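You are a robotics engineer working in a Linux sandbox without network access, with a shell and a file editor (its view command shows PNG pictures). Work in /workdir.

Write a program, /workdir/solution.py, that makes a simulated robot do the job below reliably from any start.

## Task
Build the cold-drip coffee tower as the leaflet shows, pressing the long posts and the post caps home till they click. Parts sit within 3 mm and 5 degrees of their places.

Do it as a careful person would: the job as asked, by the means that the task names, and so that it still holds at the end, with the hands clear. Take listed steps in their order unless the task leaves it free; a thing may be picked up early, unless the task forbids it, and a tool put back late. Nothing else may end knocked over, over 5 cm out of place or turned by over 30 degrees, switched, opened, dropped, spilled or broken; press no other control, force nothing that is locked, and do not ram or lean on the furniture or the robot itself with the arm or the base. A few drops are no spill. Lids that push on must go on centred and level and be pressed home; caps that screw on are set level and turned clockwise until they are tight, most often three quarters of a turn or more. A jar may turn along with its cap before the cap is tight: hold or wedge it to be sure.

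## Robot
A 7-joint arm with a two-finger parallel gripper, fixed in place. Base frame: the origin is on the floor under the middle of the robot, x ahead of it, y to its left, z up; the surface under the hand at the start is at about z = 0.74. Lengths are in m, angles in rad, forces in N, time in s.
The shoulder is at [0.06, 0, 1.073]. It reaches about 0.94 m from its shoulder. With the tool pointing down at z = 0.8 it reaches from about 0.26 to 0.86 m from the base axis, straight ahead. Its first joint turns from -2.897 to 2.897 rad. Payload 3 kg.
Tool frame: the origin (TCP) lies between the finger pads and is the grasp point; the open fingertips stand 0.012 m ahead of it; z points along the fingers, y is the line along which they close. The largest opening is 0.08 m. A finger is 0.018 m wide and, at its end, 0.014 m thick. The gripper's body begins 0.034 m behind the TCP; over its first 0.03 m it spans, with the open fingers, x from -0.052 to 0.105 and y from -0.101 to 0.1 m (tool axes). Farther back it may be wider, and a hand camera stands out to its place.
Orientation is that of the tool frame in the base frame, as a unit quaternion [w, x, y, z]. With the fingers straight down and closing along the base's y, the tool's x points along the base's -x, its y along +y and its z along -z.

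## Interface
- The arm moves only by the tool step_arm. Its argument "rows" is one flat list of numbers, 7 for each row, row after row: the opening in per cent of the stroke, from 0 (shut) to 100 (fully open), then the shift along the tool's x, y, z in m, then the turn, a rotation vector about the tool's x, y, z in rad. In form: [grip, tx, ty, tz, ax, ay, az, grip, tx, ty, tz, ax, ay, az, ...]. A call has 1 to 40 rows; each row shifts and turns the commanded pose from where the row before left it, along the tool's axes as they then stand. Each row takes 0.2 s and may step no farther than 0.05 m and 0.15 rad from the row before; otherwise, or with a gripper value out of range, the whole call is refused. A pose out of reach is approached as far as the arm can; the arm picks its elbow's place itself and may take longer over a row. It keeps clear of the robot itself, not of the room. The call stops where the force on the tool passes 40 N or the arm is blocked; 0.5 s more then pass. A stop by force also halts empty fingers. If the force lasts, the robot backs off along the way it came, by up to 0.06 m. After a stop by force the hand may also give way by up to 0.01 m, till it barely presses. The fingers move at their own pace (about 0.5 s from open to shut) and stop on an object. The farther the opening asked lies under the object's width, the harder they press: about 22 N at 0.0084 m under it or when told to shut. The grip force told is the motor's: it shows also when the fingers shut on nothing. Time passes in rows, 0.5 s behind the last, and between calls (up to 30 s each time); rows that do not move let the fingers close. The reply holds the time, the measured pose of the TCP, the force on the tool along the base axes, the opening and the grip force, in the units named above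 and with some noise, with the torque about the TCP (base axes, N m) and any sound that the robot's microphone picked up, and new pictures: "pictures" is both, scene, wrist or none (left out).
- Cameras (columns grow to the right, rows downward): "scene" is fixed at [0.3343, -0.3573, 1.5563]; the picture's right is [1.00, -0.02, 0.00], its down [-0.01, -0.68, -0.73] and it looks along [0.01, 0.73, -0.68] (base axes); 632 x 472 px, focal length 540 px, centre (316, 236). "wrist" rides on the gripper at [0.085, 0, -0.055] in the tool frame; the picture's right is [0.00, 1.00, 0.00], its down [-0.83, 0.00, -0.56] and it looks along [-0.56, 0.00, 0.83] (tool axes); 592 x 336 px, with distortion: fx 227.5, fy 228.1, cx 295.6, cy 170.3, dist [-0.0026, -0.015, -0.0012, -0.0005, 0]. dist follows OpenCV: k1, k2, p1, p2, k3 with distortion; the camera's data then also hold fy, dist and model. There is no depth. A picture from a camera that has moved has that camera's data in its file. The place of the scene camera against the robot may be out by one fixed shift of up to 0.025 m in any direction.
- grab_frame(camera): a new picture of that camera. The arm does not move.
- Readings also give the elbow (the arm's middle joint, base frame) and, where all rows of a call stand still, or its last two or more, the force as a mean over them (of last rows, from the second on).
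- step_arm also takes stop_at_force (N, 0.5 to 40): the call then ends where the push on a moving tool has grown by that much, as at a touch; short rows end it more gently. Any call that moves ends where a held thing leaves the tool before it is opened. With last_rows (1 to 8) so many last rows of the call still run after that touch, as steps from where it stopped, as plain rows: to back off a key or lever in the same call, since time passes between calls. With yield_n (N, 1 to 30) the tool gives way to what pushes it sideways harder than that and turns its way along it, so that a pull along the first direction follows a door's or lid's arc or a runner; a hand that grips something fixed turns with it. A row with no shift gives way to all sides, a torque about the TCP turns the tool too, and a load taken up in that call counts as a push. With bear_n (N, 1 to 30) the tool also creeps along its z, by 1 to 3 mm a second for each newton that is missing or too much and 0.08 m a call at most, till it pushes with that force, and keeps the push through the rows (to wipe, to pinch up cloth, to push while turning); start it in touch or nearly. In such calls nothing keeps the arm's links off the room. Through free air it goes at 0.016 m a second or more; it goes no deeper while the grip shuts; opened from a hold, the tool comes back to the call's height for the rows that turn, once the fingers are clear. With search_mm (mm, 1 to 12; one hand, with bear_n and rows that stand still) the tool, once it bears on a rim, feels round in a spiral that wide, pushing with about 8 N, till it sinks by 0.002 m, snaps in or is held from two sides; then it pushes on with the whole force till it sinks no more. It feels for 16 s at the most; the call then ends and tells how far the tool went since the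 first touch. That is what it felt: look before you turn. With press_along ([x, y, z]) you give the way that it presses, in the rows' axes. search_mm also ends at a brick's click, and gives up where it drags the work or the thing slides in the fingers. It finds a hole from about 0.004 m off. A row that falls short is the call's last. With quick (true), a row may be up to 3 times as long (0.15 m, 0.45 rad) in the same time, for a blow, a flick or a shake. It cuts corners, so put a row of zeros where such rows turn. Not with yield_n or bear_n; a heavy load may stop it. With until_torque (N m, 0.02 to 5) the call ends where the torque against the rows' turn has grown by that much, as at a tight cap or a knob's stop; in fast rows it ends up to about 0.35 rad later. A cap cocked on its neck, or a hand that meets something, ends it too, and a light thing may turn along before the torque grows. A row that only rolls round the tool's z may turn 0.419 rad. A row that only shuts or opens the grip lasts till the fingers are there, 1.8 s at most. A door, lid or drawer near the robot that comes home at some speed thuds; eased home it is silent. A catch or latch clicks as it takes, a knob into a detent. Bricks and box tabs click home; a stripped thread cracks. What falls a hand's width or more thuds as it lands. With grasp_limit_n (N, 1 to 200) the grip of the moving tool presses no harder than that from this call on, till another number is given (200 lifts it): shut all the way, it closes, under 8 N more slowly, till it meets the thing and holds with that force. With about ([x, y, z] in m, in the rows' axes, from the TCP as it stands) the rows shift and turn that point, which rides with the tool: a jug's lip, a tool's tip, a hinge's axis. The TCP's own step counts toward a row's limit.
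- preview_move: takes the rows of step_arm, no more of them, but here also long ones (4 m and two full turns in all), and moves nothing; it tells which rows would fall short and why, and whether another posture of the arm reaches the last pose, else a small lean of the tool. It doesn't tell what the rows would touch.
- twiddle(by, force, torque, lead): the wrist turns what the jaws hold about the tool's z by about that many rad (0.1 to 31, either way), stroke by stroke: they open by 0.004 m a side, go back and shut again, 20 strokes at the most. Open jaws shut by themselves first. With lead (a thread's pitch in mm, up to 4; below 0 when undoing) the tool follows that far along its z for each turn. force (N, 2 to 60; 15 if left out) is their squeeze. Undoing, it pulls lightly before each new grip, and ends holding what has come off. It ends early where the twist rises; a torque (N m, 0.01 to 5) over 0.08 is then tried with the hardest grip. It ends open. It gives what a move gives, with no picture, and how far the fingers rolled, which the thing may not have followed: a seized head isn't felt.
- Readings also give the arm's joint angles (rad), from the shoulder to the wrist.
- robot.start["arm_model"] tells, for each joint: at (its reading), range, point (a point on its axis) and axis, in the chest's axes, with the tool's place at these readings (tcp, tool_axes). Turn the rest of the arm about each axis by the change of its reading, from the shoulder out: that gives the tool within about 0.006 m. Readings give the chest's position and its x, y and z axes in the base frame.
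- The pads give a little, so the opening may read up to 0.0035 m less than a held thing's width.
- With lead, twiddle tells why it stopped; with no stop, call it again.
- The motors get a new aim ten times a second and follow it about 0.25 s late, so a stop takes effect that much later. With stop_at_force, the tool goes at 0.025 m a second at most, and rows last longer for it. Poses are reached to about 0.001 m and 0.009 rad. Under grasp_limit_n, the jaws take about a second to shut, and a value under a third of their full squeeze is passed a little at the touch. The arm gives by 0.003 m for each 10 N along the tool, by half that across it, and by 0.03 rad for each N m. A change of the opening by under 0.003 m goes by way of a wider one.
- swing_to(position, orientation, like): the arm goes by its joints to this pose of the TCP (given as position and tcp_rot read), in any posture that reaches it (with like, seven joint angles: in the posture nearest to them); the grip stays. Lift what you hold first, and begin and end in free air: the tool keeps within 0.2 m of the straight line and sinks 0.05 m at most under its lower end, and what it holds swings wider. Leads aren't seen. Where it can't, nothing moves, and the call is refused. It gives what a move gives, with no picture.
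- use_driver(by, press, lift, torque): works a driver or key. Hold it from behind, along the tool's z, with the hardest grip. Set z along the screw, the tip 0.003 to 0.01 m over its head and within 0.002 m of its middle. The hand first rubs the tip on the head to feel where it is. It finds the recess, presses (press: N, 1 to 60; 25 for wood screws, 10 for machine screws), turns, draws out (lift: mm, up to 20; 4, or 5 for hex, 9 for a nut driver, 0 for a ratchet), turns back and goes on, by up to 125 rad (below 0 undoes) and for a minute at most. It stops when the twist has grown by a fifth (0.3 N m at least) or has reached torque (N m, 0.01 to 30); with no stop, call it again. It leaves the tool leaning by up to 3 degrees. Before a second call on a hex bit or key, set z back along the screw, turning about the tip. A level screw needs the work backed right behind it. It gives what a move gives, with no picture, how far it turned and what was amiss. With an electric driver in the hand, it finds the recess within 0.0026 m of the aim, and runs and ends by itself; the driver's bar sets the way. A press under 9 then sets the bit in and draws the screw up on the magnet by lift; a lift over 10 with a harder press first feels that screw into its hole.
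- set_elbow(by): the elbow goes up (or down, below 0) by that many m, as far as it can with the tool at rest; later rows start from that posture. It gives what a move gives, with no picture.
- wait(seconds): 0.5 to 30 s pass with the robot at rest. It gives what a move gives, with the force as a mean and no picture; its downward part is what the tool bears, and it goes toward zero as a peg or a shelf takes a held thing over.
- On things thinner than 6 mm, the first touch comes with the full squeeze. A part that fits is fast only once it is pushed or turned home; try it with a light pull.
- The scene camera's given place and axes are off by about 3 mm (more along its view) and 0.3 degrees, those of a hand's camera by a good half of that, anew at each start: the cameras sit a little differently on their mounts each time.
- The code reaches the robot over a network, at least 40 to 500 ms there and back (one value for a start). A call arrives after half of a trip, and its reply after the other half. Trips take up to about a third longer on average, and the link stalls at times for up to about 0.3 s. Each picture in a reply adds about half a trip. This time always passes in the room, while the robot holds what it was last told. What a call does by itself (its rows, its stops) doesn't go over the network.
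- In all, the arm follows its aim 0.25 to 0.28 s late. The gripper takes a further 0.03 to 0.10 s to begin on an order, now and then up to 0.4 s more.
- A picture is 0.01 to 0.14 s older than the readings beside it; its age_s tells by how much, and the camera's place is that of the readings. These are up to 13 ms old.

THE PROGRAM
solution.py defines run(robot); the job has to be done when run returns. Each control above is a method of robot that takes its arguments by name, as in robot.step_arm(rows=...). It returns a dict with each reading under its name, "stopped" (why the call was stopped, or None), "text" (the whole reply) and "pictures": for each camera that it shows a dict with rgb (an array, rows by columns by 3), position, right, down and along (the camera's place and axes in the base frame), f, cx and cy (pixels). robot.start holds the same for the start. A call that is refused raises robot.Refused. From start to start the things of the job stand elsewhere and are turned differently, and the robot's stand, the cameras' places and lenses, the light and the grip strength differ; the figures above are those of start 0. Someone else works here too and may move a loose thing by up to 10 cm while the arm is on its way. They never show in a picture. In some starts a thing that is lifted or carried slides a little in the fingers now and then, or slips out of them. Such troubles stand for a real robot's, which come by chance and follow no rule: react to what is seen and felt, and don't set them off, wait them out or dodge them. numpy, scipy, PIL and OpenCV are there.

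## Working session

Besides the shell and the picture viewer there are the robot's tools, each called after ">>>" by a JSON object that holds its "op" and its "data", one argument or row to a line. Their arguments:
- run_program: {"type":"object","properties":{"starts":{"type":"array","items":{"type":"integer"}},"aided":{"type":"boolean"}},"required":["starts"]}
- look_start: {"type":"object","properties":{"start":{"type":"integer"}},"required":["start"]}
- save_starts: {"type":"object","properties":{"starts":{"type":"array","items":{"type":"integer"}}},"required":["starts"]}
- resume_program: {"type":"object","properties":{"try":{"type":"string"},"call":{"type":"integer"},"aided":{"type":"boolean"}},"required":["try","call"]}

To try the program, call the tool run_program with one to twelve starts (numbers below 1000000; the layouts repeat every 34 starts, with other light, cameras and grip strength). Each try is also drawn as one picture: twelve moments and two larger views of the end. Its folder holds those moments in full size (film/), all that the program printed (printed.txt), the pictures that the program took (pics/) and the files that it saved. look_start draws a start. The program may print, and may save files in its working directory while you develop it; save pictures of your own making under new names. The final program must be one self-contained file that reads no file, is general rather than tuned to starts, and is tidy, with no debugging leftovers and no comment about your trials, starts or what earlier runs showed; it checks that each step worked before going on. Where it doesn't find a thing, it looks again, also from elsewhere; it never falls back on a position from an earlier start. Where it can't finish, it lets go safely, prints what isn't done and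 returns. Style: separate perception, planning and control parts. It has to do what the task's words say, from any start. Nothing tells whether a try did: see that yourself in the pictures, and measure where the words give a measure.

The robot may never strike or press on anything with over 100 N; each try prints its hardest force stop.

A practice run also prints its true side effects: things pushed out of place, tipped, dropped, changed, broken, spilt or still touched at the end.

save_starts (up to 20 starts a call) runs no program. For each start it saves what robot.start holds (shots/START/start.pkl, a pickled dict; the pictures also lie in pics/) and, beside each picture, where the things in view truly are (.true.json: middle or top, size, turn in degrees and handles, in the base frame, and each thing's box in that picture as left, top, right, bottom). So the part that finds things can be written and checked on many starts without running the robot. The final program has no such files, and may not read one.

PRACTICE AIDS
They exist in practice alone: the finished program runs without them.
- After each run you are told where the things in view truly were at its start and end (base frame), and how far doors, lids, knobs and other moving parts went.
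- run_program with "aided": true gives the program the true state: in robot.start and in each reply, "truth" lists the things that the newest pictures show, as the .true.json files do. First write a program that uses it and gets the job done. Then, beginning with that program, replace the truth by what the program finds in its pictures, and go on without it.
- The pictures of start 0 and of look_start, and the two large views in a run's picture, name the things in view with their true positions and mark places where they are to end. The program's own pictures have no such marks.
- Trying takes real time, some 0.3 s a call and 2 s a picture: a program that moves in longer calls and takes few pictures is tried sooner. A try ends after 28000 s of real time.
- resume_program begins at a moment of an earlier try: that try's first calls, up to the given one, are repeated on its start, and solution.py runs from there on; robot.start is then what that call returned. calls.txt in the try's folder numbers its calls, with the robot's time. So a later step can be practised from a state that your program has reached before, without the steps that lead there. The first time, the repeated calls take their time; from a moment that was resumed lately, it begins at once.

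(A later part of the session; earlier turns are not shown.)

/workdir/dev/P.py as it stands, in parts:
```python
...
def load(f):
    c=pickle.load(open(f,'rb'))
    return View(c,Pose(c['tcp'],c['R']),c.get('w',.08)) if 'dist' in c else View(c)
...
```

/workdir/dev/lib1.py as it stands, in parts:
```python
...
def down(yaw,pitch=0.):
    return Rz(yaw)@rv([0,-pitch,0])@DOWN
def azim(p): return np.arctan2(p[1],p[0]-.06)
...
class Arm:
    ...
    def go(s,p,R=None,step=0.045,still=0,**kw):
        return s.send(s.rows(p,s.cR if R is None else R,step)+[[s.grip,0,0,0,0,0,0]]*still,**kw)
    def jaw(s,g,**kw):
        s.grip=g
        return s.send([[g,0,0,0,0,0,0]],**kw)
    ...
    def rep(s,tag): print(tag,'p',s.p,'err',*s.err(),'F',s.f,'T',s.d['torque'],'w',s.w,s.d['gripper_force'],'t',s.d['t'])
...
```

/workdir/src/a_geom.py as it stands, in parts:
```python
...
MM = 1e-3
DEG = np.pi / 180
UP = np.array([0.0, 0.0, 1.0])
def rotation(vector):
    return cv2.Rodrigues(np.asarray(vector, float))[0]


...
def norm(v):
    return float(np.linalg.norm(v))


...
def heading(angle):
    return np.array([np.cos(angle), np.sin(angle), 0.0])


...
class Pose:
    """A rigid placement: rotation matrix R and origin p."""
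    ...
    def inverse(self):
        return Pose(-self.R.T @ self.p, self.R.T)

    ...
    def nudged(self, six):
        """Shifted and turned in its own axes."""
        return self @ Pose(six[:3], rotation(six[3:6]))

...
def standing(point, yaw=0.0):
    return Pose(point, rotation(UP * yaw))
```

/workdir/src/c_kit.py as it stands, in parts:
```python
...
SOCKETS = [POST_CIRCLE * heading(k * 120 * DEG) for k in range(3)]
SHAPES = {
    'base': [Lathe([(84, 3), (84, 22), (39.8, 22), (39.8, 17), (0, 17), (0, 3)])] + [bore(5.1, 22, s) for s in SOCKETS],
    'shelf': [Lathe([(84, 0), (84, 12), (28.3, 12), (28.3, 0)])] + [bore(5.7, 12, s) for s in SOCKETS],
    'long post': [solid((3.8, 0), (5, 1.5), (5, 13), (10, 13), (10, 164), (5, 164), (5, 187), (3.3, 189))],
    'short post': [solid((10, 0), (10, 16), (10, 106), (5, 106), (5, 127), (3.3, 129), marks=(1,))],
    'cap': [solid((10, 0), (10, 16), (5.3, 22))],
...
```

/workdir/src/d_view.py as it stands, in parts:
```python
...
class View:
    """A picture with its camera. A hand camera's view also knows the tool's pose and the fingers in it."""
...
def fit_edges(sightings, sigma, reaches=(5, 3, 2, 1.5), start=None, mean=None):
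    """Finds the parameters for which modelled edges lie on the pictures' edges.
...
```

```bash
cd /workdir; ls; wc -l src/* dev/*.py; cat src/a_geom.py src/b_shape.py src/c_kit.py
```

```text
dev
pics
runs
shots
solution.py
src
start0
view
   87 src/a_geom.py
   85 src/b_shape.py
   21 src/c_kit.py
  163 src/d_view.py
   23 dev/P.py
   21 dev/cal.py
   28 dev/cal2.py
    8 dev/lay.py
   45 dev/lib0.py
   51 dev/lib1.py
   18 dev/meas.py
   13 dev/mont.py
   16 dev/ov.py
   13 dev/show.py
  592 total
"""Builds the cold-drip coffee tower in the order of its leaflet.

Sections: geometry, the kit, perception, planning, control, the job.
"""
from dataclasses import dataclass, field

import cv2
import numpy as np
from scipy import ndimage
from scipy.spatial.transform import Rotation

# ============================================================== geometry

MM = 1e-3
DEG = np.pi / 180
UP = np.array([0.0, 0.0, 1.0])


def rotation(vector):
    return cv2.Rodrigues(np.asarray(vector, float))[0]


def turn_of(matrix):
    return Rotation.from_matrix(matrix).as_rotvec()


def unit(v):
    v = np.asarray(v, float)
    return v / np.maximum(np.linalg.norm(v, axis=-1, keepdims=True), 1e-12)


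def norm(v):
    return float(np.linalg.norm(v))


def wrap(angle, period=2 * np.pi):
    return (angle + period / 2) % period - period / 2


def heading(angle):
    return np.array([np.cos(angle), np.sin(angle), 0.0])


def swing_between(a, b):
    """The least rotation that takes the unit vector a to b."""
    axis = np.cross(a, b)
    return rotation(unit(axis) * np.arctan2(norm(axis), a @ b))


class Pose:
    """A rigid placement: rotation matrix R and origin p."""

    def __init__(self, p=(0, 0, 0), R=None):
        self.p = np.array(p, float)
        self.R = np.eye(3) if R is None else np.array(R, float)

    def __matmul__(self, other):
        return Pose(self.R @ other.p + self.p, self.R @ other.R)

    def __call__(self, points):
        return np.asarray(points) @ self.R.T + self.p

    def inverse(self):
        return Pose(-self.R.T @ self.p, self.R.T)

    def shifted(self, by):
        return Pose(self.p + by, self.R)

    def nudged(self, six):
        """Shifted and turned in its own axes."""
        return self @ Pose(six[:3], rotation(six[3:6]))

    @property
    def axis(self):
        return self.R[:, 2]

    @property
    def yaw(self):
        return float(np.arctan2(self.R[1, 0], self.R[0, 0]))

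    @property
    def lean(self):
        return float(np.arccos(np.clip(self.R[2, 2], -1, 1)))


def standing(point, yaw=0.0):
    return Pose(point, rotation(UP * yaw))


# ============================================================== the kit

class Lathe:
    """A solid of revolution. Its section is a closed polygon of (radius, height) corners in mm, counter-clockwise.

    Its edges in a picture are its silhouettes and the rings at the corners listed in marks.
    """

    def __init__(self, section, marks=(), centre=(0, 0, 0), clear=False, hollow=False):
        self.corners = np.array(section, float) * MM
        self.marks, self.clear, self.hollow = marks, clear, hollow
        self.centre = np.array(centre, float) * MM
        sides = np.roll(self.corners, -1, 0) - self.corners
        self.normals = unit(np.c_[sides[:, 1], -sides[:, 0]])
        self.low, self.high = self.corners[:, 1].min(), self.corners[:, 1].max()
        self.radius = self.corners[:, 0].max()
        self.cell = 0.25 * MM
        cells = np.round((self.corners - [0, self.low]) / self.cell).astype(np.int32) + [0, 4]
        filled = np.zeros((cells[:, 1].max() + 5, cells[:, 0].max() + 5), np.uint8)
        self.filled = cv2.erode(cv2.fillPoly(filled, [cells], 1), np.ones((3, 3), np.uint8)) > 0

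    def hides(self, points, eye):
        """Which of the points lie behind this solid, seen from the eye."""
        if self.clear or self.hollow:
            return np.zeros(len(points), bool)
        start = points - self.centre
        ray = unit(eye - points)
        flat = np.maximum((ray[:, :2] ** 2).sum(1), 1e-9)
        mid = -(start[:, :2] * ray[:, :2]).sum(1) / flat
        half = np.sqrt(np.maximum(mid ** 2 - ((start[:, :2] ** 2).sum(1) - self.radius ** 2) / flat, 0))
        rise = np.where(np.abs(ray[:, 2]) < 1e-6, 1e-6, ray[:, 2])
        ends = np.sort([(self.low - start[:, 2]) / rise, (self.high - start[:, 2]) / rise], 0)
        first = np.maximum(np.maximum(mid - half, ends[0]), 0)
        last = np.minimum(np.minimum(mid + half, ends[1]), np.linalg.norm(eye - points, axis=1))
        hidden = np.zeros(len(points), bool)
        met = last > first
        along = first[met, None] + (last - first)[met, None] * np.linspace(0.02, 0.98, 24)
        path = start[met, None] + along[..., None] * ray[met, None]
        row = np.clip((path[..., 2] - self.low) / self.cell + 4.5, 0, self.filled.shape[0] - 1).astype(int)
        col = np.clip(np.hypot(path[..., 0], path[..., 1]) / self.cell + 0.5, 0, self.filled.shape[1] - 1).astype(int)
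        hidden[met] = self.filled[row, col].any(1)
        return hidden

    def edges(self, eye, spacing):
        """Points on the edges seen from the eye, their tangents and the outward directions there."""
        eye = eye - self.centre
        found = []
        for i, (r, z) in enumerate(self.corners):
            before, after = self.normals[i - 1], self.normals[i]
            r1, z1 = self.corners[(i + 1) % len(self.corners)]
            convex = before[0] * after[1] - before[1] * after[0] > 0
            if r > 0 and (i in self.marks or (convex and not self.hollow)):
                angle = np.linspace(0, 2 * np.pi, max(12, int(2 * np.pi * r / spacing)), endpoint=False)
                out = np.c_[np.cos(angle), np.sin(angle), 0 * angle]
                ring = r * out + z * UP
                facing = [((n[0] * out + n[1] * UP) * (eye - ring)).sum(1) > 0 for n in (before, after)]
                keep = facing[0] ^ facing[1]
                if i in self.marks:
                    keep = facing[0] | facing[1] | self.clear
                both = before + after
                found.append((ring[keep], np.cross(UP, out)[keep], (both[0] * out + both[1] * UP)[keep]))
            if after[0] > 0.05 and max(r, r1) > 0 and not self.hollow:
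                cosine = (r + after[1] / after[0] * (z - eye[2])) / max(np.hypot(*eye[:2]), 1e-9)
                if abs(cosine) < 1:
                    for side in (-1, 1):
                        out = heading(np.arctan2(eye[1], eye[0]) + side * np.arccos(cosine))
                        a, b = r * out + z * UP, r1 * out + z1 * UP
                        count = max(1, int(norm(np.cross(b - a, unit(eye - a))) / spacing))
                        line = a + (np.arange(count)[:, None] + 0.5) / count * (b - a)
                        found.append((line, np.tile(unit(b - a), (count, 1)),
                                      np.tile(after[0] * out + after[1] * UP, (count, 1))))
        points, tangents, outward = (np.vstack(column) for column in zip(*found))
        return points + self.centre, tangents, outward


def solid(*outer, **options):
    """A lathe that is filled up to its axis, from its outer corners, bottom to top."""
    return Lathe([*outer, (0, outer[-1][1]), (0, outer[0][1])], **options)


def bore(radius, top, centre):
    """The mouth of a hole."""
    return Lathe([(radius + 1, top), (radius, top), (radius, top - 1)], marks=(1,), centre=centre, hollow=True)


POST_CIRCLE = 66
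SOCKETS = [POST_CIRCLE * heading(k * 120 * DEG) for k in range(3)]

SHAPES = {
    'base': [Lathe([(84, 3), (84, 22), (39.8, 22), (39.8, 17), (0, 17), (0, 3)])] + [bore(5.1, 22, s) for s in SOCKETS],
    'shelf': [Lathe([(84, 0), (84, 12), (28.3, 12), (28.3, 0)])] + [bore(5.7, 12, s) for s in SOCKETS],
    'long post': [solid((3.8, 0), (5, 1.5), (5, 13), (10, 13), (10, 164), (5, 164), (5, 187), (3.3, 189))],
    'short post': [solid((10, 0), (10, 16), (10, 106), (5, 106), (5, 127), (3.3, 129), marks=(1,))],
    'cap': [solid((10, 0), (10, 16), (5.3, 22))],
    'needle': [solid((1, 0), (2.5, 6), (2.5, 107), (8, 107), (8, 127))],
    'filter': [solid((21, 0), (22, 1.5), (22, 5), (2.5, 5), (2.5, 44), (7, 44), (7, 58))],
    'shower lid': [Lathe([(22, 0), (23, 1.5), (23, 7), (28, 7), (28, 19), (25, 19), (21, 3), (0, 3), (0, 0)], marks=(5,))],
    'funnel lid': [solid((19, 0), (21, 2), (21, 8), (27, 8), (27, 19), (26, 20))],
    'flask lid': [solid((20, 0), (22, 2), (22, 8), (28, 8), (28, 19), (27, 20)), bore(4, 20, (0, 0, 0))],
    'carafe': [solid((36, 0), (38, 3), (38, 55), (26, 88), (26, 105), marks=(4,), clear=True)],
    'cylinder': [Lathe([(33, 16), (33, 24), (27.5, 24), (27.5, 16)]), solid((27.5, 24), (27.5, 75), marks=(1,), clear=True)],
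    'flask': [Lathe([(32, 13), (32, 19), (27, 19), (27, 13)]),
              solid((27, 19), (38, 32), (44, 48), (44, 62), (38, 77), (27, 89), (27, 105), marks=(6,), clear=True)],
}
```

```bash
cd /workdir; cat src/d_view.py; cat dev/P.py dev/lib1.py
```

```text
# ============================================================== perception

class View:
    """A picture with its camera. A hand camera's view also knows the tool's pose and the fingers in it."""

    def __init__(self, picture, tool=None, opening=None):
        left, _, right = np.linalg.svd(np.array([picture['right'], picture['down'], picture['along']]).T)
        self.given = Pose(picture['position'], left @ right)
        self.camera = self.given
        self.tool, self.opening = tool, opening
        self.focal = np.array([picture['f'], picture.get('fy', picture['f'])])
        self.middle = np.array([picture['cx'], picture['cy']])
        self.dist = np.array(picture.get('dist', np.zeros(5)), float)
        self.rgb = np.asarray(picture['rgb']).astype(np.float32)
        self.light = cv2.GaussianBlur((self.rgb / 255) ** 1.7, (0, 0), 0.7)
        self.usable = np.zeros(self.rgb.shape[:2], np.uint8)
        self.usable[3:-3, 3:-3] = 1
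        if tool is not None:
            self.mask_fingers()

    def mask_fingers(self):
        to_camera = self.given.inverse() @ self.tool
        pad = [(x, y, z) for x in (-11, 11) for y in (-0.5, 16) for z in (-8, 14)]
        shank = [(x, y, z) for x in (-12, 12) for y, z in ((8, -4), (17, -4), (12, -22), (29, -22), (12, -40), (29, -40))]
        for side in (-1, 1):
            for piece in (pad, shank):
                corners = (np.array(piece) * MM + [0, self.opening / 2, 0]) * [1, side, 1]
                hull = cv2.convexHull(self.pixels(to_camera(corners)).round().astype(np.int32))
                cv2.fillConvexPoly(self.usable, hull, 0)

    def pixels(self, q):
        """Pixels of points given in the camera's axes. Points far outside the field land outside the picture."""
        xy = q[..., :2] / np.maximum(q[..., 2:], 1e-3)
        x, y = xy[..., 0], xy[..., 1]
        r = np.minimum(x * x + y * y, 3.0)
        k1, k2, p1, p2, k3 = self.dist
        gain = 1 + r * (k1 + r * (k2 + r * k3))
        inside = x * x + y * y < 3.0
        bent = np.stack([x * gain + inside * (2 * p1 * x * y + p2 * (r + 2 * x * x)),
                         y * gain + inside * (2 * p2 * x * y + p1 * (r + 2 * y * y))], -1)
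        return bent * self.focal + self.middle

    def project(self, points):
        return self.pixels(self.camera.inverse()(points))

    def rays(self, pixels):
        matrix = np.array([[self.focal[0], 0, self.middle[0]], [0, self.focal[1], self.middle[1]], [0, 0, 1]])
        xy = cv2.undistortPoints(np.array(pixels, float).reshape(-1, 1, 2), matrix, self.dist)[:, 0]
        return unit(np.c_[xy, np.ones(len(xy))] @ self.camera.R.T)

    def sees(self, pixels):
        return sample(self.usable, pixels, cv2.INTER_NEAREST) > 0


def sample(image, pixels, how=cv2.INTER_LINEAR):
    """The image's values at an array of pixels of any shape."""
    flat = np.clip(pixels.reshape(-1, 2), -1e4, 1e4).astype(np.float32)
    count = len(flat)
    grid = np.resize(flat, (count // 1024 + 1, 1024, 2)) if count else np.zeros((1, 1, 2), np.float32)
    values = cv2.remap(image, grid, None, how)
    return values.reshape(-1, *image.shape[2:])[:count].reshape(*pixels.shape[:-1], *image.shape[2:])


@dataclass
class Trace:
    """A shape's expected edge points in one view, and where the picture has an edge near each."""
    points: np.ndarray
    normals: np.ndarray
    pixels: np.ndarray
    found: np.ndarray = None
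    strength: np.ndarray = None


def outline(view, lathes, in_camera, screens=(), gap=2.5):
    """The visible edge points of lathes that have the given pose in the camera's axes.

    screens are pairs (lathes, pose in the camera's axes) of other things that may stand in front.
    """
    eye = in_camera.inverse().p
    spacing = gap * max(norm(eye - lathes[0].centre - UP * lathes[0].high / 2), 0.06) / view.focal[0]
    points, tangents, outward = (np.vstack(c) for c in zip(*(lathe.edges(eye, spacing) for lathe in lathes)))
    keep = view.sees(view.pixels(in_camera(points)))
    for lathe in lathes:
        keep[keep] = ~lathe.hides(points[keep], eye)
    for others, pose in screens:
        there = pose.inverse()
        for lathe in others:
            keep[keep] = ~lathe.hides((there @ in_camera)(points[keep]), there.p)
    points, tangents, outward = points[keep], tangents[keep], outward[keep]
    pixels = view.pixels(in_camera(points))
    along = unit(view.pixels(in_camera(points + 1e-4 * tangents)) - pixels)
    normals = np.c_[along[:, 1], -along[:, 0]]
    flip = ((view.pixels(in_camera(points + 1e-4 * outward)) - pixels) * normals).sum(1) < 0
    normals[flip] *= -1
    return Trace(points, normals, pixels)


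def match_edges(view, trace, reach):
    """Finds the clearest edge across each point of the trace, within reach pixels."""
    steps = np.arange(-reach - 1.5, reach + 1.51, 0.5)
    along = trace.normals[:, ::-1] * [1, -1]
    spots = trace.pixels[:, None] + steps[:, None] * trace.normals[:, None]
    profile = sum(sample(view.light, spots + k * along[:, None], cv2.INTER_CUBIC) for k in (-0.8, 0.8)) / 2
    level = 1.2 * (np.maximum(profile.mean(1, keepdims=True), 0) + 0.03) ** 0.7
    slope = np.linalg.norm((profile[:, 4:] - profile[:, :-4]) / level, axis=2)
    slope *= view.sees(spots[:, 4:]) & view.sees(spots[:, :-4])
    middle, offsets = slope[:, 1:-1], steps[3:-3]
    peak = (middle >= slope[:, :-2]) & (middle > slope[:, 2:]) & (slope[:, :-2] > 0) & (slope[:, 2:] > 0)
    best = np.argmax(peak * np.sqrt(middle) * np.exp(-0.5 * (offsets / reach) ** 2), 1)
    rows = np.arange(len(best))
    a, b, c = (slope[rows, best + k] for k in range(3))
    offset = offsets[best] + 0.25 * (a - c) / np.minimum(a - 2 * b + c, -1e-9) * peak[rows, best]
    trace.found = trace.pixels + offset[:, None] * trace.normals
    trace.strength = b * peak[rows, best]


@dataclass
class Fit:
    x: np.ndarray
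    support: float
    count: int
    spread: np.ndarray
    traces: list = field(default_factory=list)


FAINT_EDGE = 0.035


def fit_edges(sightings, sigma, reaches=(5, 3, 2, 1.5), start=None, mean=None):
    """Finds the parameters for which modelled edges lie on the pictures' edges.

    A sighting is (view, lathes, placing, screens); placing(x) is the lathes' pose in the camera's axes.
    sigma is the spread expected of each parameter about mean, which is zero if left out.
    """
    sigma = np.append(sigma, 0.5)
    x = np.append(np.zeros(len(sigma) - 1) if start is None else start, 0.0)
    mean = np.append(np.zeros(len(sigma) - 1) if mean is None else mean, 0.0)

    def misses(x):
        return np.concatenate([((view.pixels(placing(x[:-1])(t.points)) - t.found) * t.normals).sum(1) + x[-1]
                               for (view, _, placing, _), t in zip(sightings, traces)])

    for reach in reaches:
        traces = [outline(view, lathes, placing(x[:-1]), screens) for view, lathes, placing, screens in sightings]
        if sum(len(t.points) for t in traces) < 8:
            return Fit(x[:-1], 0.0, 0, sigma[:-1])
        for (view, *_), trace in zip(sightings, traces):
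            match_edges(view, trace, reach)
        strength = np.concatenate([t.strength for t in traces])
        trust = np.clip((strength - FAINT_EDGE) / 0.15, 0, 1)
        miss = misses(x)
        slopes = np.array([(misses(x + 1e-3 * step) - miss) / 1e-3 for step in np.diag(sigma)]).T
        move = np.zeros(len(x))
        for scale in np.geomspace(reach, max(0.25 * reach, 0.45), 5):
            weight = trust / (1 + ((miss + slopes @ move) / scale) ** 2) ** 2
            normal = slopes.T @ (weight[:, None] * slopes) + np.eye(len(x))
            move = -np.linalg.solve(normal, slopes.T @ (weight * miss) + (x - mean) / sigma)
        x = x + move * sigma
    good = (np.abs(miss + slopes @ move) < 1.0) & (strength > FAINT_EDGE)
    spread = np.sqrt(np.diag(np.linalg.inv(normal))) * sigma
    return Fit(x[:-1], float(good.mean()), len(good), spread[:-1], traces)
import pickle,sys,os
_src=''.join(open('/workdir/src/'+f).read() for f in sorted(os.listdir('/workdir/src')) if f.endswith('.py'))
exec(compile(_src,'all','exec'))
def load(f):
    c=pickle.load(open(f,'rb'))
    return View(c,Pose(c['tcp'],c['R']),c.get('w',.08)) if 'dist' in c else View(c)
def draw(view,traces,sc=3,pad=25,gam=.75):
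    px=np.vstack([t.pixels for t in traces]); lo=np.maximum(px.min(0)-pad,0).astype(int); hi=(px.max(0)+pad).astype(int)
    im=np.clip((view.rgb/255)**gam*270,0,255).astype('uint8')[lo[1]:hi[1],lo[0]:hi[0],::-1]
    im=cv2.resize(im,None,fx=sc,fy=sc,interpolation=cv2.INTER_CUBIC)
    for t in traces:
        for i,p in enumerate(t.pixels):
            ok=t.found is None or (t.strength[i]>FAINT_EDGE and norm(t.found[i]-p)<1)
            cv2.circle(im,tuple(np.round(((p-lo+.5)*sc-.5)*16).astype(int)),16,(0,255,0) if ok else (0,0,255),-1,cv2.LINE_AA,4)
    return im
def tile(ims,cols,out='/workdir/view/a.png',maxw=1800):
    h=max(i.shape[0] for i in ims);w=max(i.shape[1] for i in ims)
    ims=[cv2.copyMakeBorder(i,0,h-i.shape[0],0,w-i.shape[1],0) for i in ims]
    while len(ims)%cols: ims.append(ims[0]*0)
    m=np.vstack([np.hstack(ims[i:i+cols]) for i in range(0,len(ims),cols)])
    if m.shape[1]>maxw: m=cv2.resize(m,None,fx=maxw/m.shape[1],fy=maxw/m.shape[1],interpolation=cv2.INTER_AREA)
    cv2.imwrite(out,m)
np.set_printoptions(precision=2,suppress=True,linewidth=170)
import numpy as np, cv2, pickle, time
from scipy.spatial.transform import Rotation as Rot
def qR(q): return Rot.from_quat([q[1],q[2],q[3],q[0]]).as_matrix()
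def Rq(R):
    q=Rot.from_matrix(R).as_quat(); return [float(q[3]),float(q[0]),float(q[1]),float(q[2])]
def Rz(a): return Rot.from_rotvec([0,0,a]).as_matrix()
def rv(v): return Rot.from_rotvec(v).as_matrix()
def lg(R): return Rot.from_matrix(R).as_rotvec()
DOWN=np.diag([-1.,1,-1]); UP=np.array([0,0,1.])
def down(yaw,pitch=0.):
    return Rz(yaw)@rv([0,-pitch,0])@DOWN
def azim(p): return np.arctan2(p[1],p[0]-.06)
CAMP=np.array([0.085,0,-0.055])
class Arm:
    def __init__(s,robot):
        s.r=robot; s.grip=100; s.take(robot.start); s.sync(); s.n=0
        if s.w<0.078: s.grip=0
    def sync(s): s.cp=s.p.copy(); s.cR=s.R.copy()
    def take(s,d):
        s.d=d; s.p=np.array(d['position']); s.R=qR(d['tcp_rot']); s.f=np.array(d.get('mean force',d['contact_force'])); s.w=d['grip_width']; s.q=np.array(d['joint angles'])
        return d
    def rows(s,p,R,step=0.045,astep=0.14):
        dv=lg(s.cR.T@R); dp=np.array(p)-s.cp
        n=max(1,int(np.ceil(max(np.linalg.norm(dp)/step,np.linalg.norm(dv)/astep)-1e-6)))
        out=[];Rc=s.cR
        for i in range(n):
            out.append([s.grip,*(Rc.T@dp/n),*(dv/n)]); Rc=Rc@rv(dv/n)
        s.cp=np.array(p,float); s.cR=R
        return out
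    def send(s,rows,**kw):
        for i in range(0,len(rows),40):
            d=s.take(s.r.step_arm(rows=[float(x) for r in rows[i:i+40] for x in r],**kw))
            ex=[l for l in d['text'].split('\n') if l.split(':')[0] not in('t','position','tcp_rot','contact_force','mean force','torque','grip_width','gripper_force','joint angles','elbow',"joints allow a turn about the tool's z of",'chest position','chest axes')]
            if ex: print('   >>',ex)
            if d['stopped']: s.sync(); break
        if 'bear_n' in kw or 'yield_n' in kw or np.linalg.norm(s.p-s.cp)>0.012: s.sync()
        return d
    def go(s,p,R=None,step=0.045,still=0,**kw):
        return s.send(s.rows(p,s.cR if R is None else R,step)+[[s.grip,0,0,0,0,0,0]]*still,**kw)
    def jaw(s,g,**kw):
        s.grip=g
        return s.send([[g,0,0,0,0,0,0]],**kw)
    def swing(s,p,R,**kw):
        s.take(s.r.swing_to(position=[float(v) for v in p],orientation=Rq(R),**kw)); s.cp=np.array(p,float); s.cR=R
    def err(s): return ((s.p-s.cp)*1e3).round(1),(lg(s.R@s.cR.T)*1e3).round(0)
    def rep(s,tag): print(tag,'p',s.p,'err',*s.err(),'F',s.f,'T',s.d['torque'],'w',s.w,s.d['gripper_force'],'t',s.d['t'])
    def pic(s,name,cam='wrist'):
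        d=s.r.grab_frame(camera=cam); p=d['pictures'][cam]
        p=dict(p,tcp=s.p,R=s.R,w=s.w,truth=d.get('truth'))
        pickle.dump(p,open(name+'.pkl','wb'))
        return p
```

View /workdir/start0/pics/000_scene.png

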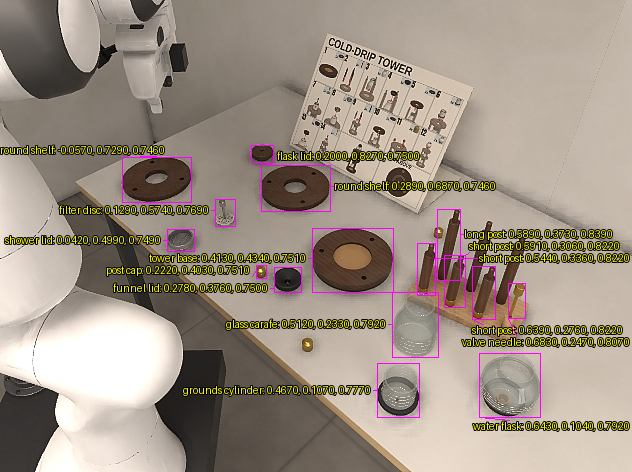

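```bash
cd /workdir; python3 -c "
import json
d=json.load(open('shots/0/pics/000_scene.true.json')) if __import__('os').path.exists('shots/0/pics/000_scene.true.json') else None
print(d if d is None else json.dumps(d)[:3500])
"; ls shots/0 shots/0/pics; ls runs; cat solution.py | tail -40; cat dev/cal2.py
```

```text
{"time_s": 0.0, "things": [{"name": "tower base", "centre": [0.413, 0.434, 0.751], "size": [0.168, 0.168, 0.022], "yaw": -43.0, "tilt": 0, "foot_top_z": [0.74, 0.762], "box": [312, 228, 393, 292]}, {"name": "short post", "centre": [0.544, 0.336, 0.822], "size": [0.02, 0.02, 0.129], "yaw": -32.0, "tilt": 0, "foot_top_z": [0.758, 0.887], "box": [417, 243, 435, 295]}, {"name": "short post", "centre": [0.591, 0.306, 0.822], "size": [0.02, 0.02, 0.129], "yaw": -32.0, "tilt": 0, "foot_top_z": [0.758, 0.887], "box": [444, 255, 465, 307]}, {"name": "short post", "centre": [0.639, 0.276, 0.822], "size": [0.02, 0.02, 0.129], "yaw": -32.0, "tilt": 0, "foot_top_z": [0.758, 0.887], "box": [472, 266, 495, 319]}, {"name": "round shelf", "centre": [0.289, 0.687, 0.746], "size": [0.168, 0.168, 0.012], "yaw": -44.0, "tilt": 0, "foot_top_z": [0.74, 0.752], "box": [261, 165, 330, 211]}, {"name": "round shelf", "centre": [-0.057, 0.729, 0.746], "size": [0.168, 0.168, 0.012], "yaw": 21.0, "tilt": 0, "foot_top_z": [0.74, 0.752], "box": [122, 157, 191, 202]}, {"name": "glass carafe", "centre": [0.512, 0.233, 0.792], "size": [0.076, 0.076, 0.105], "yaw": 8.0, "tilt": 0, "foot_top_z": [0.74, 0.845], "box": [392, 292, 438, 357]}, {"name": "funnel lid", "centre": [0.278, 0.376, 0.75], "size": [0.054, 0.054, 0.02], "yaw": 48.0, "tilt": 0, "foot_top_z": [0.74, 0.76], "box": [274, 267, 301, 292]}, {"name": "grounds cylinder", "centre": [0.467, 0.107, 0.777], "size": [0.066, 0.066, 0.075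], "yaw": 148.0, "tilt": 0, "foot_top_z": [0.74, 0.815], "box": [377, 363, 419, 417]}, {"name": "filter disc", "centre": [0.129, 0.574, 0.769], "size": [0.044, 0.044, 0.058], "yaw": -62.0, "tilt": 0, "foot_top_z": [0.74, 0.798], "box": [215, 199, 235, 226]}, {"name": "shower lid", "centre": [0.042, 0.499, 0.749], "size": [0.056, 0.056, 0.019], "yaw": -53.0, "tilt": 0, "foot_top_z": [0.74, 0.759], "box": [167, 229, 194, 251]}, {"name": "water flask", "centre": [0.643, 0.104, 0.792], "size": [0.088, 0.088, 0.105], "yaw": 35.0, "tilt": 0, "foot_top_z": [0.74, 0.845], "box": [479, 353, 540, 417]}, {"name": "flask lid", "centre": [0.2, 0.827, 0.75], "size": [0.056, 0.056, 0.02], "yaw": 119.0, "tilt": 0, "foot_top_z": [0.74, 0.76], "box": [251, 145, 273, 162]}, {"name": "valve needle", "centre": [0.683, 0.247, 0.807], "size": [0.016, 0.016, 0.127], "yaw": -32.0, "tilt": 1, "foot_top_z": [0.744, 0.871], "box": [508, 283, 525, 318]}, {"name": "long post", "centre": [0.589, 0.373, 0.839], "size": [0.02, 0.02, 0.189], "yaw": -32.0, "tilt": 0, "foot_top_z": [0.745, 0.934], "box": [437, 209, 460, 280]}, {"name": "post cap", "centre": [0.222, 0.403, 0.751], "size": [0.02, 0.02, 0.022], "yaw": 125.0, "tilt": 0, "foot_top_z": [0.74, 0.762], "box": [256, 265, 266, 278]}]}
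shots/0:
pics
start.pkl

shots/0/pics:
000_scene.json
000_scene.png
000_scene.true.json
000_wrist.json
000_wrist.png
000_wrist.true.json
002_start1
004_start0
005_start0
006_start0
007_start0
008_start0
008_start2
008_start4
009_start0
010_start0
        n=max(1,int(np.ceil(max(np.linalg.norm(dp)/step,np.linalg.norm(dv)/astep)-1e-6)))
        out=[];Rc=s.cR
        for i in range(n):
            out.append([s.grip,*(Rc.T@dp/n),*(dv/n)]); Rc=Rc@rv(dv/n)
        s.cp=np.array(p,float); s.cR=R
        return out
    def send(s,rows,**kw):
        for i in range(0,len(rows),40):
            d=s.take(s.r.step_arm(rows=[float(x) for r in rows[i:i+40] for x in r],**kw))
            ex=[l for l in d['text'].split('\n') if l.split(':')[0] not in('t','position','tcp_rot','contact_force','mean force','torque','grip_width','gripper_force','joint angles','elbow',"joints allow a turn about the tool's z of",'chest position','chest axes')]
            if ex: print('   >>',ex)
            if d['stopped']: s.sync(); break
        if 'bear_n' in kw or 'yield_n' in kw or np.linalg.norm(s.p-s.cp)>0.012: s.sync()
        return d
    def go(s,p,R=None,step=0.045,still=0,**kw):
        return s.send(s.rows(p,s.cR if R is None else R,step)+[[s.grip,0,0,0,0,0,0]]*still,**kw)
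    def jaw(s,g,**kw):
        s.grip=g
        return s.send([[g,0,0,0,0,0,0]],**kw)
    def swing(s,p,R,**kw):
        s.take(s.r.swing_to(position=[float(v) for v in p],orientation=Rq(R),**kw)); s.cp=np.array(p,float); s.cR=R
    def err(s): return ((s.p-s.cp)*1e3).round(1),(lg(s.R@s.cR.T)*1e3).round(0)
    def rep(s,tag): print(tag,'p',s.p,'err',*s.err(),'F',s.f,'T',s.d['torque'],'w',s.w,s.d['gripper_force'],'t',s.d['t'])
    def pic(s,name,cam='wrist'):
        d=s.r.grab_frame(camera=cam); p=d['pictures'][cam]
        p=dict(p,tcp=s.p,R=s.R,w=s.w,truth=d.get('truth'))
        pickle.dump(p,open(name+'.pkl','wb'))
        return p
def run(robot):
    import sys; sys.stdout=open('log.txt','w')
    A=Arm(robot)
    t=np.array([.413,.434,.762]); az=azim(t); p=t+UP*.2; R=down(az)
    A.go(p,R,still=3)
    for name,d in(('y',R[:,1]),('x',R[:,0])):
        for sgn in (1,-1):
            for i in range(12):
                A.go(A.cp+d*.0003*sgn); print(name,(R.T@(A.cp-p)*1e3).round(1),(R.T@(A.p-p)*1e3).round(1),(A.q*1e3).round(0).astype(int))
    for i in range(14):
        A.go(A.cp-UP*.001); print('z',(R.T@(A.cp-p)*1e3).round(1),(R.T@(A.p-A.cp)*1e3).round(1),(A.q*1e3).round(0).astype(int))
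    sys.stdout.flush()
import sys; sys.path.insert(0,'/workdir/dev')
from P import *
class Def(Pose):
    def __init__(s,P,d): s.p,s.R,s.d=P.p,P.R,d
    def __call__(s,q):
        q=q.copy(); r=np.hypot(*q[:,:2].T); z=q[:,2]; d=s.d
        dq=((r>.08)&(z>.01))[:,None]*UP*d[0]+((r>.08)&(z<.01))[:,None]*(UP*d[1])+(r<.045)[:,None]*q*[1,1,0]/r[:,None]*d[2]
        o=(q+dq)@s.R.T+s.p
        rr=(o[:,:2]**2).sum(1)/o[:,2]**2
        o[:,0]*=1+d[3]+d[5]*rr; o[:,1]*=1+d[3]+d[4]+d[5]*rr
        o[:,:2]+=d[6:8]*o[:,2:]
        return o
def basem(R=84,ring=66,rh=5.1,rp=39.5,zf=16):
    return [Lathe([(R,2),(R,22),(rp,22),(rp,zf),(0,zf),(0,2)])]+[bore(rh,22,ring*heading(k*120*DEG)) for k in range(3)]
for free in (0,1):
  for s,c,yaw in((0,(.413,.434),-43),(2,(.51,.494),-33),(4,(.425,.315),-131)):
    vs=[load(f'runs/008_start{s}/cal{k}.pkl') for k in range(12)]
    P0=standing([*c,.74],(yaw+90)*DEG); M=basem()
    S=[(v,M,lambda x,v=v:Def(v.given.nudged(x[4:10]).inverse()@P0.nudged([*x[:3],0,0,x[3]]),x[10:]),()) for v in vs]
    f=fit_edges(S,[.003,.003,.003,.05]+[.003]*3+[.005]*3+[.003]*3+[.01 if free else 1e-6]*5,reaches=(5,3,2,1.5,1.5))
    m=[((t.found-v.pixels(pl(f.x)(t.points)))*t.normals).sum(1)[t.strength>.1] for (v,_,pl,_),t in zip(S,f.traces)]
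    m=np.concatenate(m)
    print(s,round(f.support,2),f.x*1e3,'bias %.2f mad %.2f'%(np.median(m),np.median(abs(m-np.median(m)))))
  print(f.spread*1e3)
# per view offsets
for v,t,(_,_,pl,_) in zip(vs,f.traces,S):
    m=((t.found-v.pixels(pl(f.x)(t.points)))*t.normals).sum(1); ok=t.strength>.1
    print(np.linalg.lstsq(np.c_[t.normals,np.ones(len(m))][ok],m[ok],rcond=None)[0], np.percentile(t.strength,[10,50,90]))
```

```bash
cd /workdir; cat dev/lay.py dev/mont.py; ls view pics start0 start0/pics; ls runs/010_start0 runs/007_start0 | head -80
```

```text
import json,numpy as np,collections
R=collections.defaultdict(list)
for s in range(34):
    t=json.load(open(f'shots/{s}/pics/000_scene.true.json'))['things']
    print(s,len(t),' '.join(f"{x['name'].split()[0][:4]}{x['name'].split()[1][:3]}({x['centre'][0]:.2f},{x['centre'][1]:.2f})" for x in t if 'post' not in x['name'] or 'cap' in x['name']), 'z',t[0]['foot_top_z'])
    for x in t: R[x['name']].append([np.hypot(*x['centre'][:2]),np.degrees(np.arctan2(x['centre'][1],x['centre'][0])),*x['size'],*x['foot_top_z']])
for k,v in R.items():
    v=np.array(v); print(k,len(v),v.min(0).round(3),v.max(0).round(3))
import pickle,cv2,numpy as np,json
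ims=[]
for s in range(34):
    d=pickle.load(open(f'shots/{s}/start.pkl','rb'))
    p=d['pictures']['scene']
    im=cv2.cvtColor(p['rgb'],cv2.COLOR_RGB2BGR).copy()
    cv2.putText(im,str(s),(5,30),0,1,(0,0,255),2)
    ims.append(im)
    print(s,np.round(p['position'],2),np.round(p['along'],2),p['f'],im.shape,d['position'],d['tcp_rot'],d['chest position'],d['pictures']['wrist']['f'],d['pictures']['wrist']['rgb'].shape)
while len(ims)%6: ims.append(ims[0]*0)
for k in range(0,len(ims),6):
    m=np.vstack([np.hstack(ims[k+i*3:k+i*3+3]) for i in range(2)])
    cv2.imwrite(f'view/mont{k//6}.png',m)
pics:

start0:
pics

start0/pics:
000_scene.json
000_scene.png
000_wrist.json
000_wrist.png

view:
a.png
b.png
mont0.png
mont1.png
mont2.png
mont3.png
mont4.png
mont5.png
runs/007_start0:
calls.txt
cap_s0.pkl
cap_s1.pkl
cap_w.pkl
carafe_s0.pkl
carafe_s1.pkl
carafe_w.pkl
cyl_s0.pkl
cyl_s1.pkl
cyl_w.pkl
film
film.png
filter_s0.pkl
filter_s1.pkl
filter_w.pkl
flask_s0.pkl
flask_s1.pkl
flask_w.pkl
long_s0.pkl
long_s1.pkl
long_w.pkl
needle_s0.pkl
needle_s1.pkl
needle_w.pkl
pics
printed.txt
short_s0.pkl
short_s1.pkl
short_w.pkl
shower_s0.pkl
shower_s1.pkl
shower_w.pkl
solution.py

runs/010_start0:
calls.txt
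film
film.png
log.txt
pics
printed.txt
solution.py
```

```bash
cd /workdir; cat > dev/lib2.py <<'EOF'
CORR=np.array([.53,.67,-2.18,-1.98,-.86,.11])*1e-3
def wview(A,name=None):
    d=A.r.grab_frame(camera='wrist'); p=d['pictures']['wrist']
    if name: pickle.dump(dict(p,tcp=A.p,R=A.R,w=A.w),open(name+'.pkl','wb'))
    v=View(p,Pose(A.p,A.R),A.w); v.camera=v.given.nudged(CORR); return v
def locate(A,kind,P0,name=None,sig=.004,sy=1e-4,v=None):
    v=v or wview(A,name)
    f=fit_edges([(v,SHAPES[kind],lambda x:v.camera.inverse()@P0.nudged([x[0],x[1],0,0,0,x[2]]),())],[sig,sig,sy],reaches=(6,4,3,2,1.5))
    P=P0.nudged([f.x[0],f.x[1],0,0,0,f.x[2]])
    print('locate',kind,(P.p*1e3).round(1),round(P.yaw/DEG,1),'sup',round(f.support,2),f.count)
    return P
def inhand(A,kind,H0,name=None):
    v=wview(A,name); C=v.camera.inverse()@v.tool
    g=H0.inverse().p
    def pl(x): return C@H0@Pose(g)@Pose(x[:3],rotation([x[3],x[4],0]))@Pose(-g)
    f=fit_edges([(v,SHAPES[kind],pl,())],[.002,.001,.002,.02,.02],reaches=(5,3,2,1.5))
    H=C.inverse()@pl(f.x)
    print('inhand',kind,(f.x*1e3).round(1),'foot',(H.p*1e3).round(1),'sup',round(f.support,2),f.count)
    return H
def align(A,p,R=None,n=4,tol=.0004):
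    for i in range(n):
        e=np.array(p)-A.p
        if np.linalg.norm(e[:2])<tol and i>0: break
        A.go(A.cp+e*[1,1,0]*(1 if i else 0) if i else p,R,still=2)
    print('  aligned',((A.p-p)*1e3).round(1),i)
def creep(A,dz,step=.001,fmax=35,tag=''):
    for i in range(int(round(abs(dz)/step))):
        A.go(A.cp+UP*np.sign(dz)*step,still=0)
        print(tag,'cz %.1f'%(A.cp[2]*1e3),'p',(A.p*1e3).round(1),'F',A.f,'T',A.d['torque'],'w',A.w)
        if abs(A.f[2])>fmax or A.d['stopped']: break
def rackpt(u,v,z,o=(.591,.306),a=-32*DEG): return np.array([*o,z])+heading(a)*u*MM+heading(a+np.pi/2)*v*MM
np.set_printoptions(precision=4,suppress=True,linewidth=170)
EOF
cat > dev/mk.sh <<'EOF'
#!/bin/bash
cd /workdir; cat src/a_geom.py src/b_shape.py src/c_kit.py src/d_view.py dev/lib1.py dev/lib2.py > solution.py; cat >> solution.py
EOF
chmod +x dev/mk.sh
dev/mk.sh <<'EOF'
def run(robot):
    import sys; sys.stdout=open('log.txt','w',buffering=1)
    A=Arm(robot)
    b=np.array([.4121,.4347,.74]); az=azim(b)
    A.go(b+UP*.2,down(az),still=3)
    B=locate(A,'base',standing(b,46.8*DEG),sy=.05)
    offs=[(0,0),(.0015,0),(0,.003)]
    for k,u in enumerate((-38,22,82)):
        t=rackpt(u,56,.745); R=down(azim(t))
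        A.go([*A.cp[:2],1.0]); A.go([t[0],t[1],1.0],R)
        A.go([t[0],t[1],.96],R,still=3)
        P=locate(A,'long post',standing(t))
        A.jaw(50)
        g=P.p+UP*.177
        A.go(g); align(A,g); A.jaw(0); A.rep('grip')
        H0=Pose(A.p,A.R).inverse()@P
        A.go(A.cp+UP*.03,step=.01); A.rep('lift'); A.go(A.cp+UP*.11,still=3)
        H=inhand(A,'long post',H0,f'long{k}')
        hole=B(SOCKETS[k]*MM+UP*.022)+[*offs[k],0]
        R=down(azim(hole))
        A.go([hole[0],hole[1],A.cp[2]],R)
        g=hole+UP*.004-R@H.p
        A.go(g+UP*.01,still=1); align(A,g)
        H=inhand(A,'long post',H0,f'longb{k}')
        print('foot',((A.p+A.R@H.p-hole)*1e3).round(1))
        creep(A,-.03,fmax=32,tag=str(k))
        A.jaw(50); A.rep('open'); A.go(A.cp+UP*.06)
    A.go([b[0],b[1],1.05],down(az),still=3)
    B=locate(A,'base',standing(b,46.8*DEG),'end',sy=.05)
EOF
```

```text
(no output)
```

>>> {"op": "run_program", "data": {
  "starts": [0]
}}

```text
start 0: the program ran to its end; ended at 136 s after 147 calls; force stops 0; side effects: none; picture: runs/011_start0/film.png
truly, at the start (base frame, m): tower base middle [0.413, 0.434, 0.751], turned -43.0 degrees; short post middle [0.544, 0.336, 0.822], turned -32.0 degrees; short post middle [0.591, 0.306, 0.822], turned -32.0 degrees; short post middle [0.639, 0.276, 0.822], turned -32.0 degrees; round shelf middle [0.289, 0.687, 0.746], turned -44.0 degrees; round shelf middle [-0.057, 0.729, 0.746], turned 21.0 degrees; glass carafe middle [0.512, 0.233, 0.792], turned 8.0 degrees; funnel lid middle [0.278, 0.376, 0.75], turned 48.0 degrees; grounds cylinder middle [0.467, 0.107, 0.777], turned 148.0 degrees; filter disc middle [0.129, 0.574, 0.769], turned -62.0 degrees; shower lid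 middle [0.042, 0.499, 0.749], turned -53.0 degrees; water flask middle [0.643, 0.104, 0.792], turned 35.0 degrees; flask lid middle [0.2, 0.827, 0.75], turned 119.0 degrees; valve needle middle [0.683, 0.247, 0.807], turned -32.0 degrees; long post middle [0.589, 0.373, 0.839], turned -32.0 degrees; post cap middle [0.222, 0.403, 0.751], turned 125.0 degrees
truly, at the end (base frame, m): tower base middle [0.412, 0.433, 0.751], turned -43.0 degrees; short post middle [0.544, 0.336, 0.822], turned -32.0 degrees; short post middle [0.591, 0.306, 0.822], turned -32.0 degrees; short post middle [0.639, 0.276, 0.822], turned -32.0 degrees; round shelf middle [0.289, 0.687, 0.746], turned -44.0 degrees; round shelf middle [-0.057, 0.729, 0.746], turned 21.0 degrees; glass carafe middle [0.512, 0.233, 0.792], turned 8.0 degrees; funnel lid middle [0.278, 0.376, 0.75], turned 48.0 degrees; grounds cylinder middle [0.467, 0.107, 0.777], turned 148.0 degrees; filter disc middle [0.129, 0.574, 0.769], turned -62.0 degrees; shower lid middle [0.042, 0.499, 0.749], turned -53.0 degrees; water flask middle [0.643, 0.104, 0.792], turned 35.0 degrees; flask lid middle [0.2, 0.827, 0.75], turned 119.0 degrees; valve needle middle [0.683, 0.247, 0.807], turned -32.0 degrees; long post middle [0.457, 0.482, 0.844], turned -17.0 degrees; post cap middle [0.222, 0.403, 0.751], turned 125.0 degrees
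```

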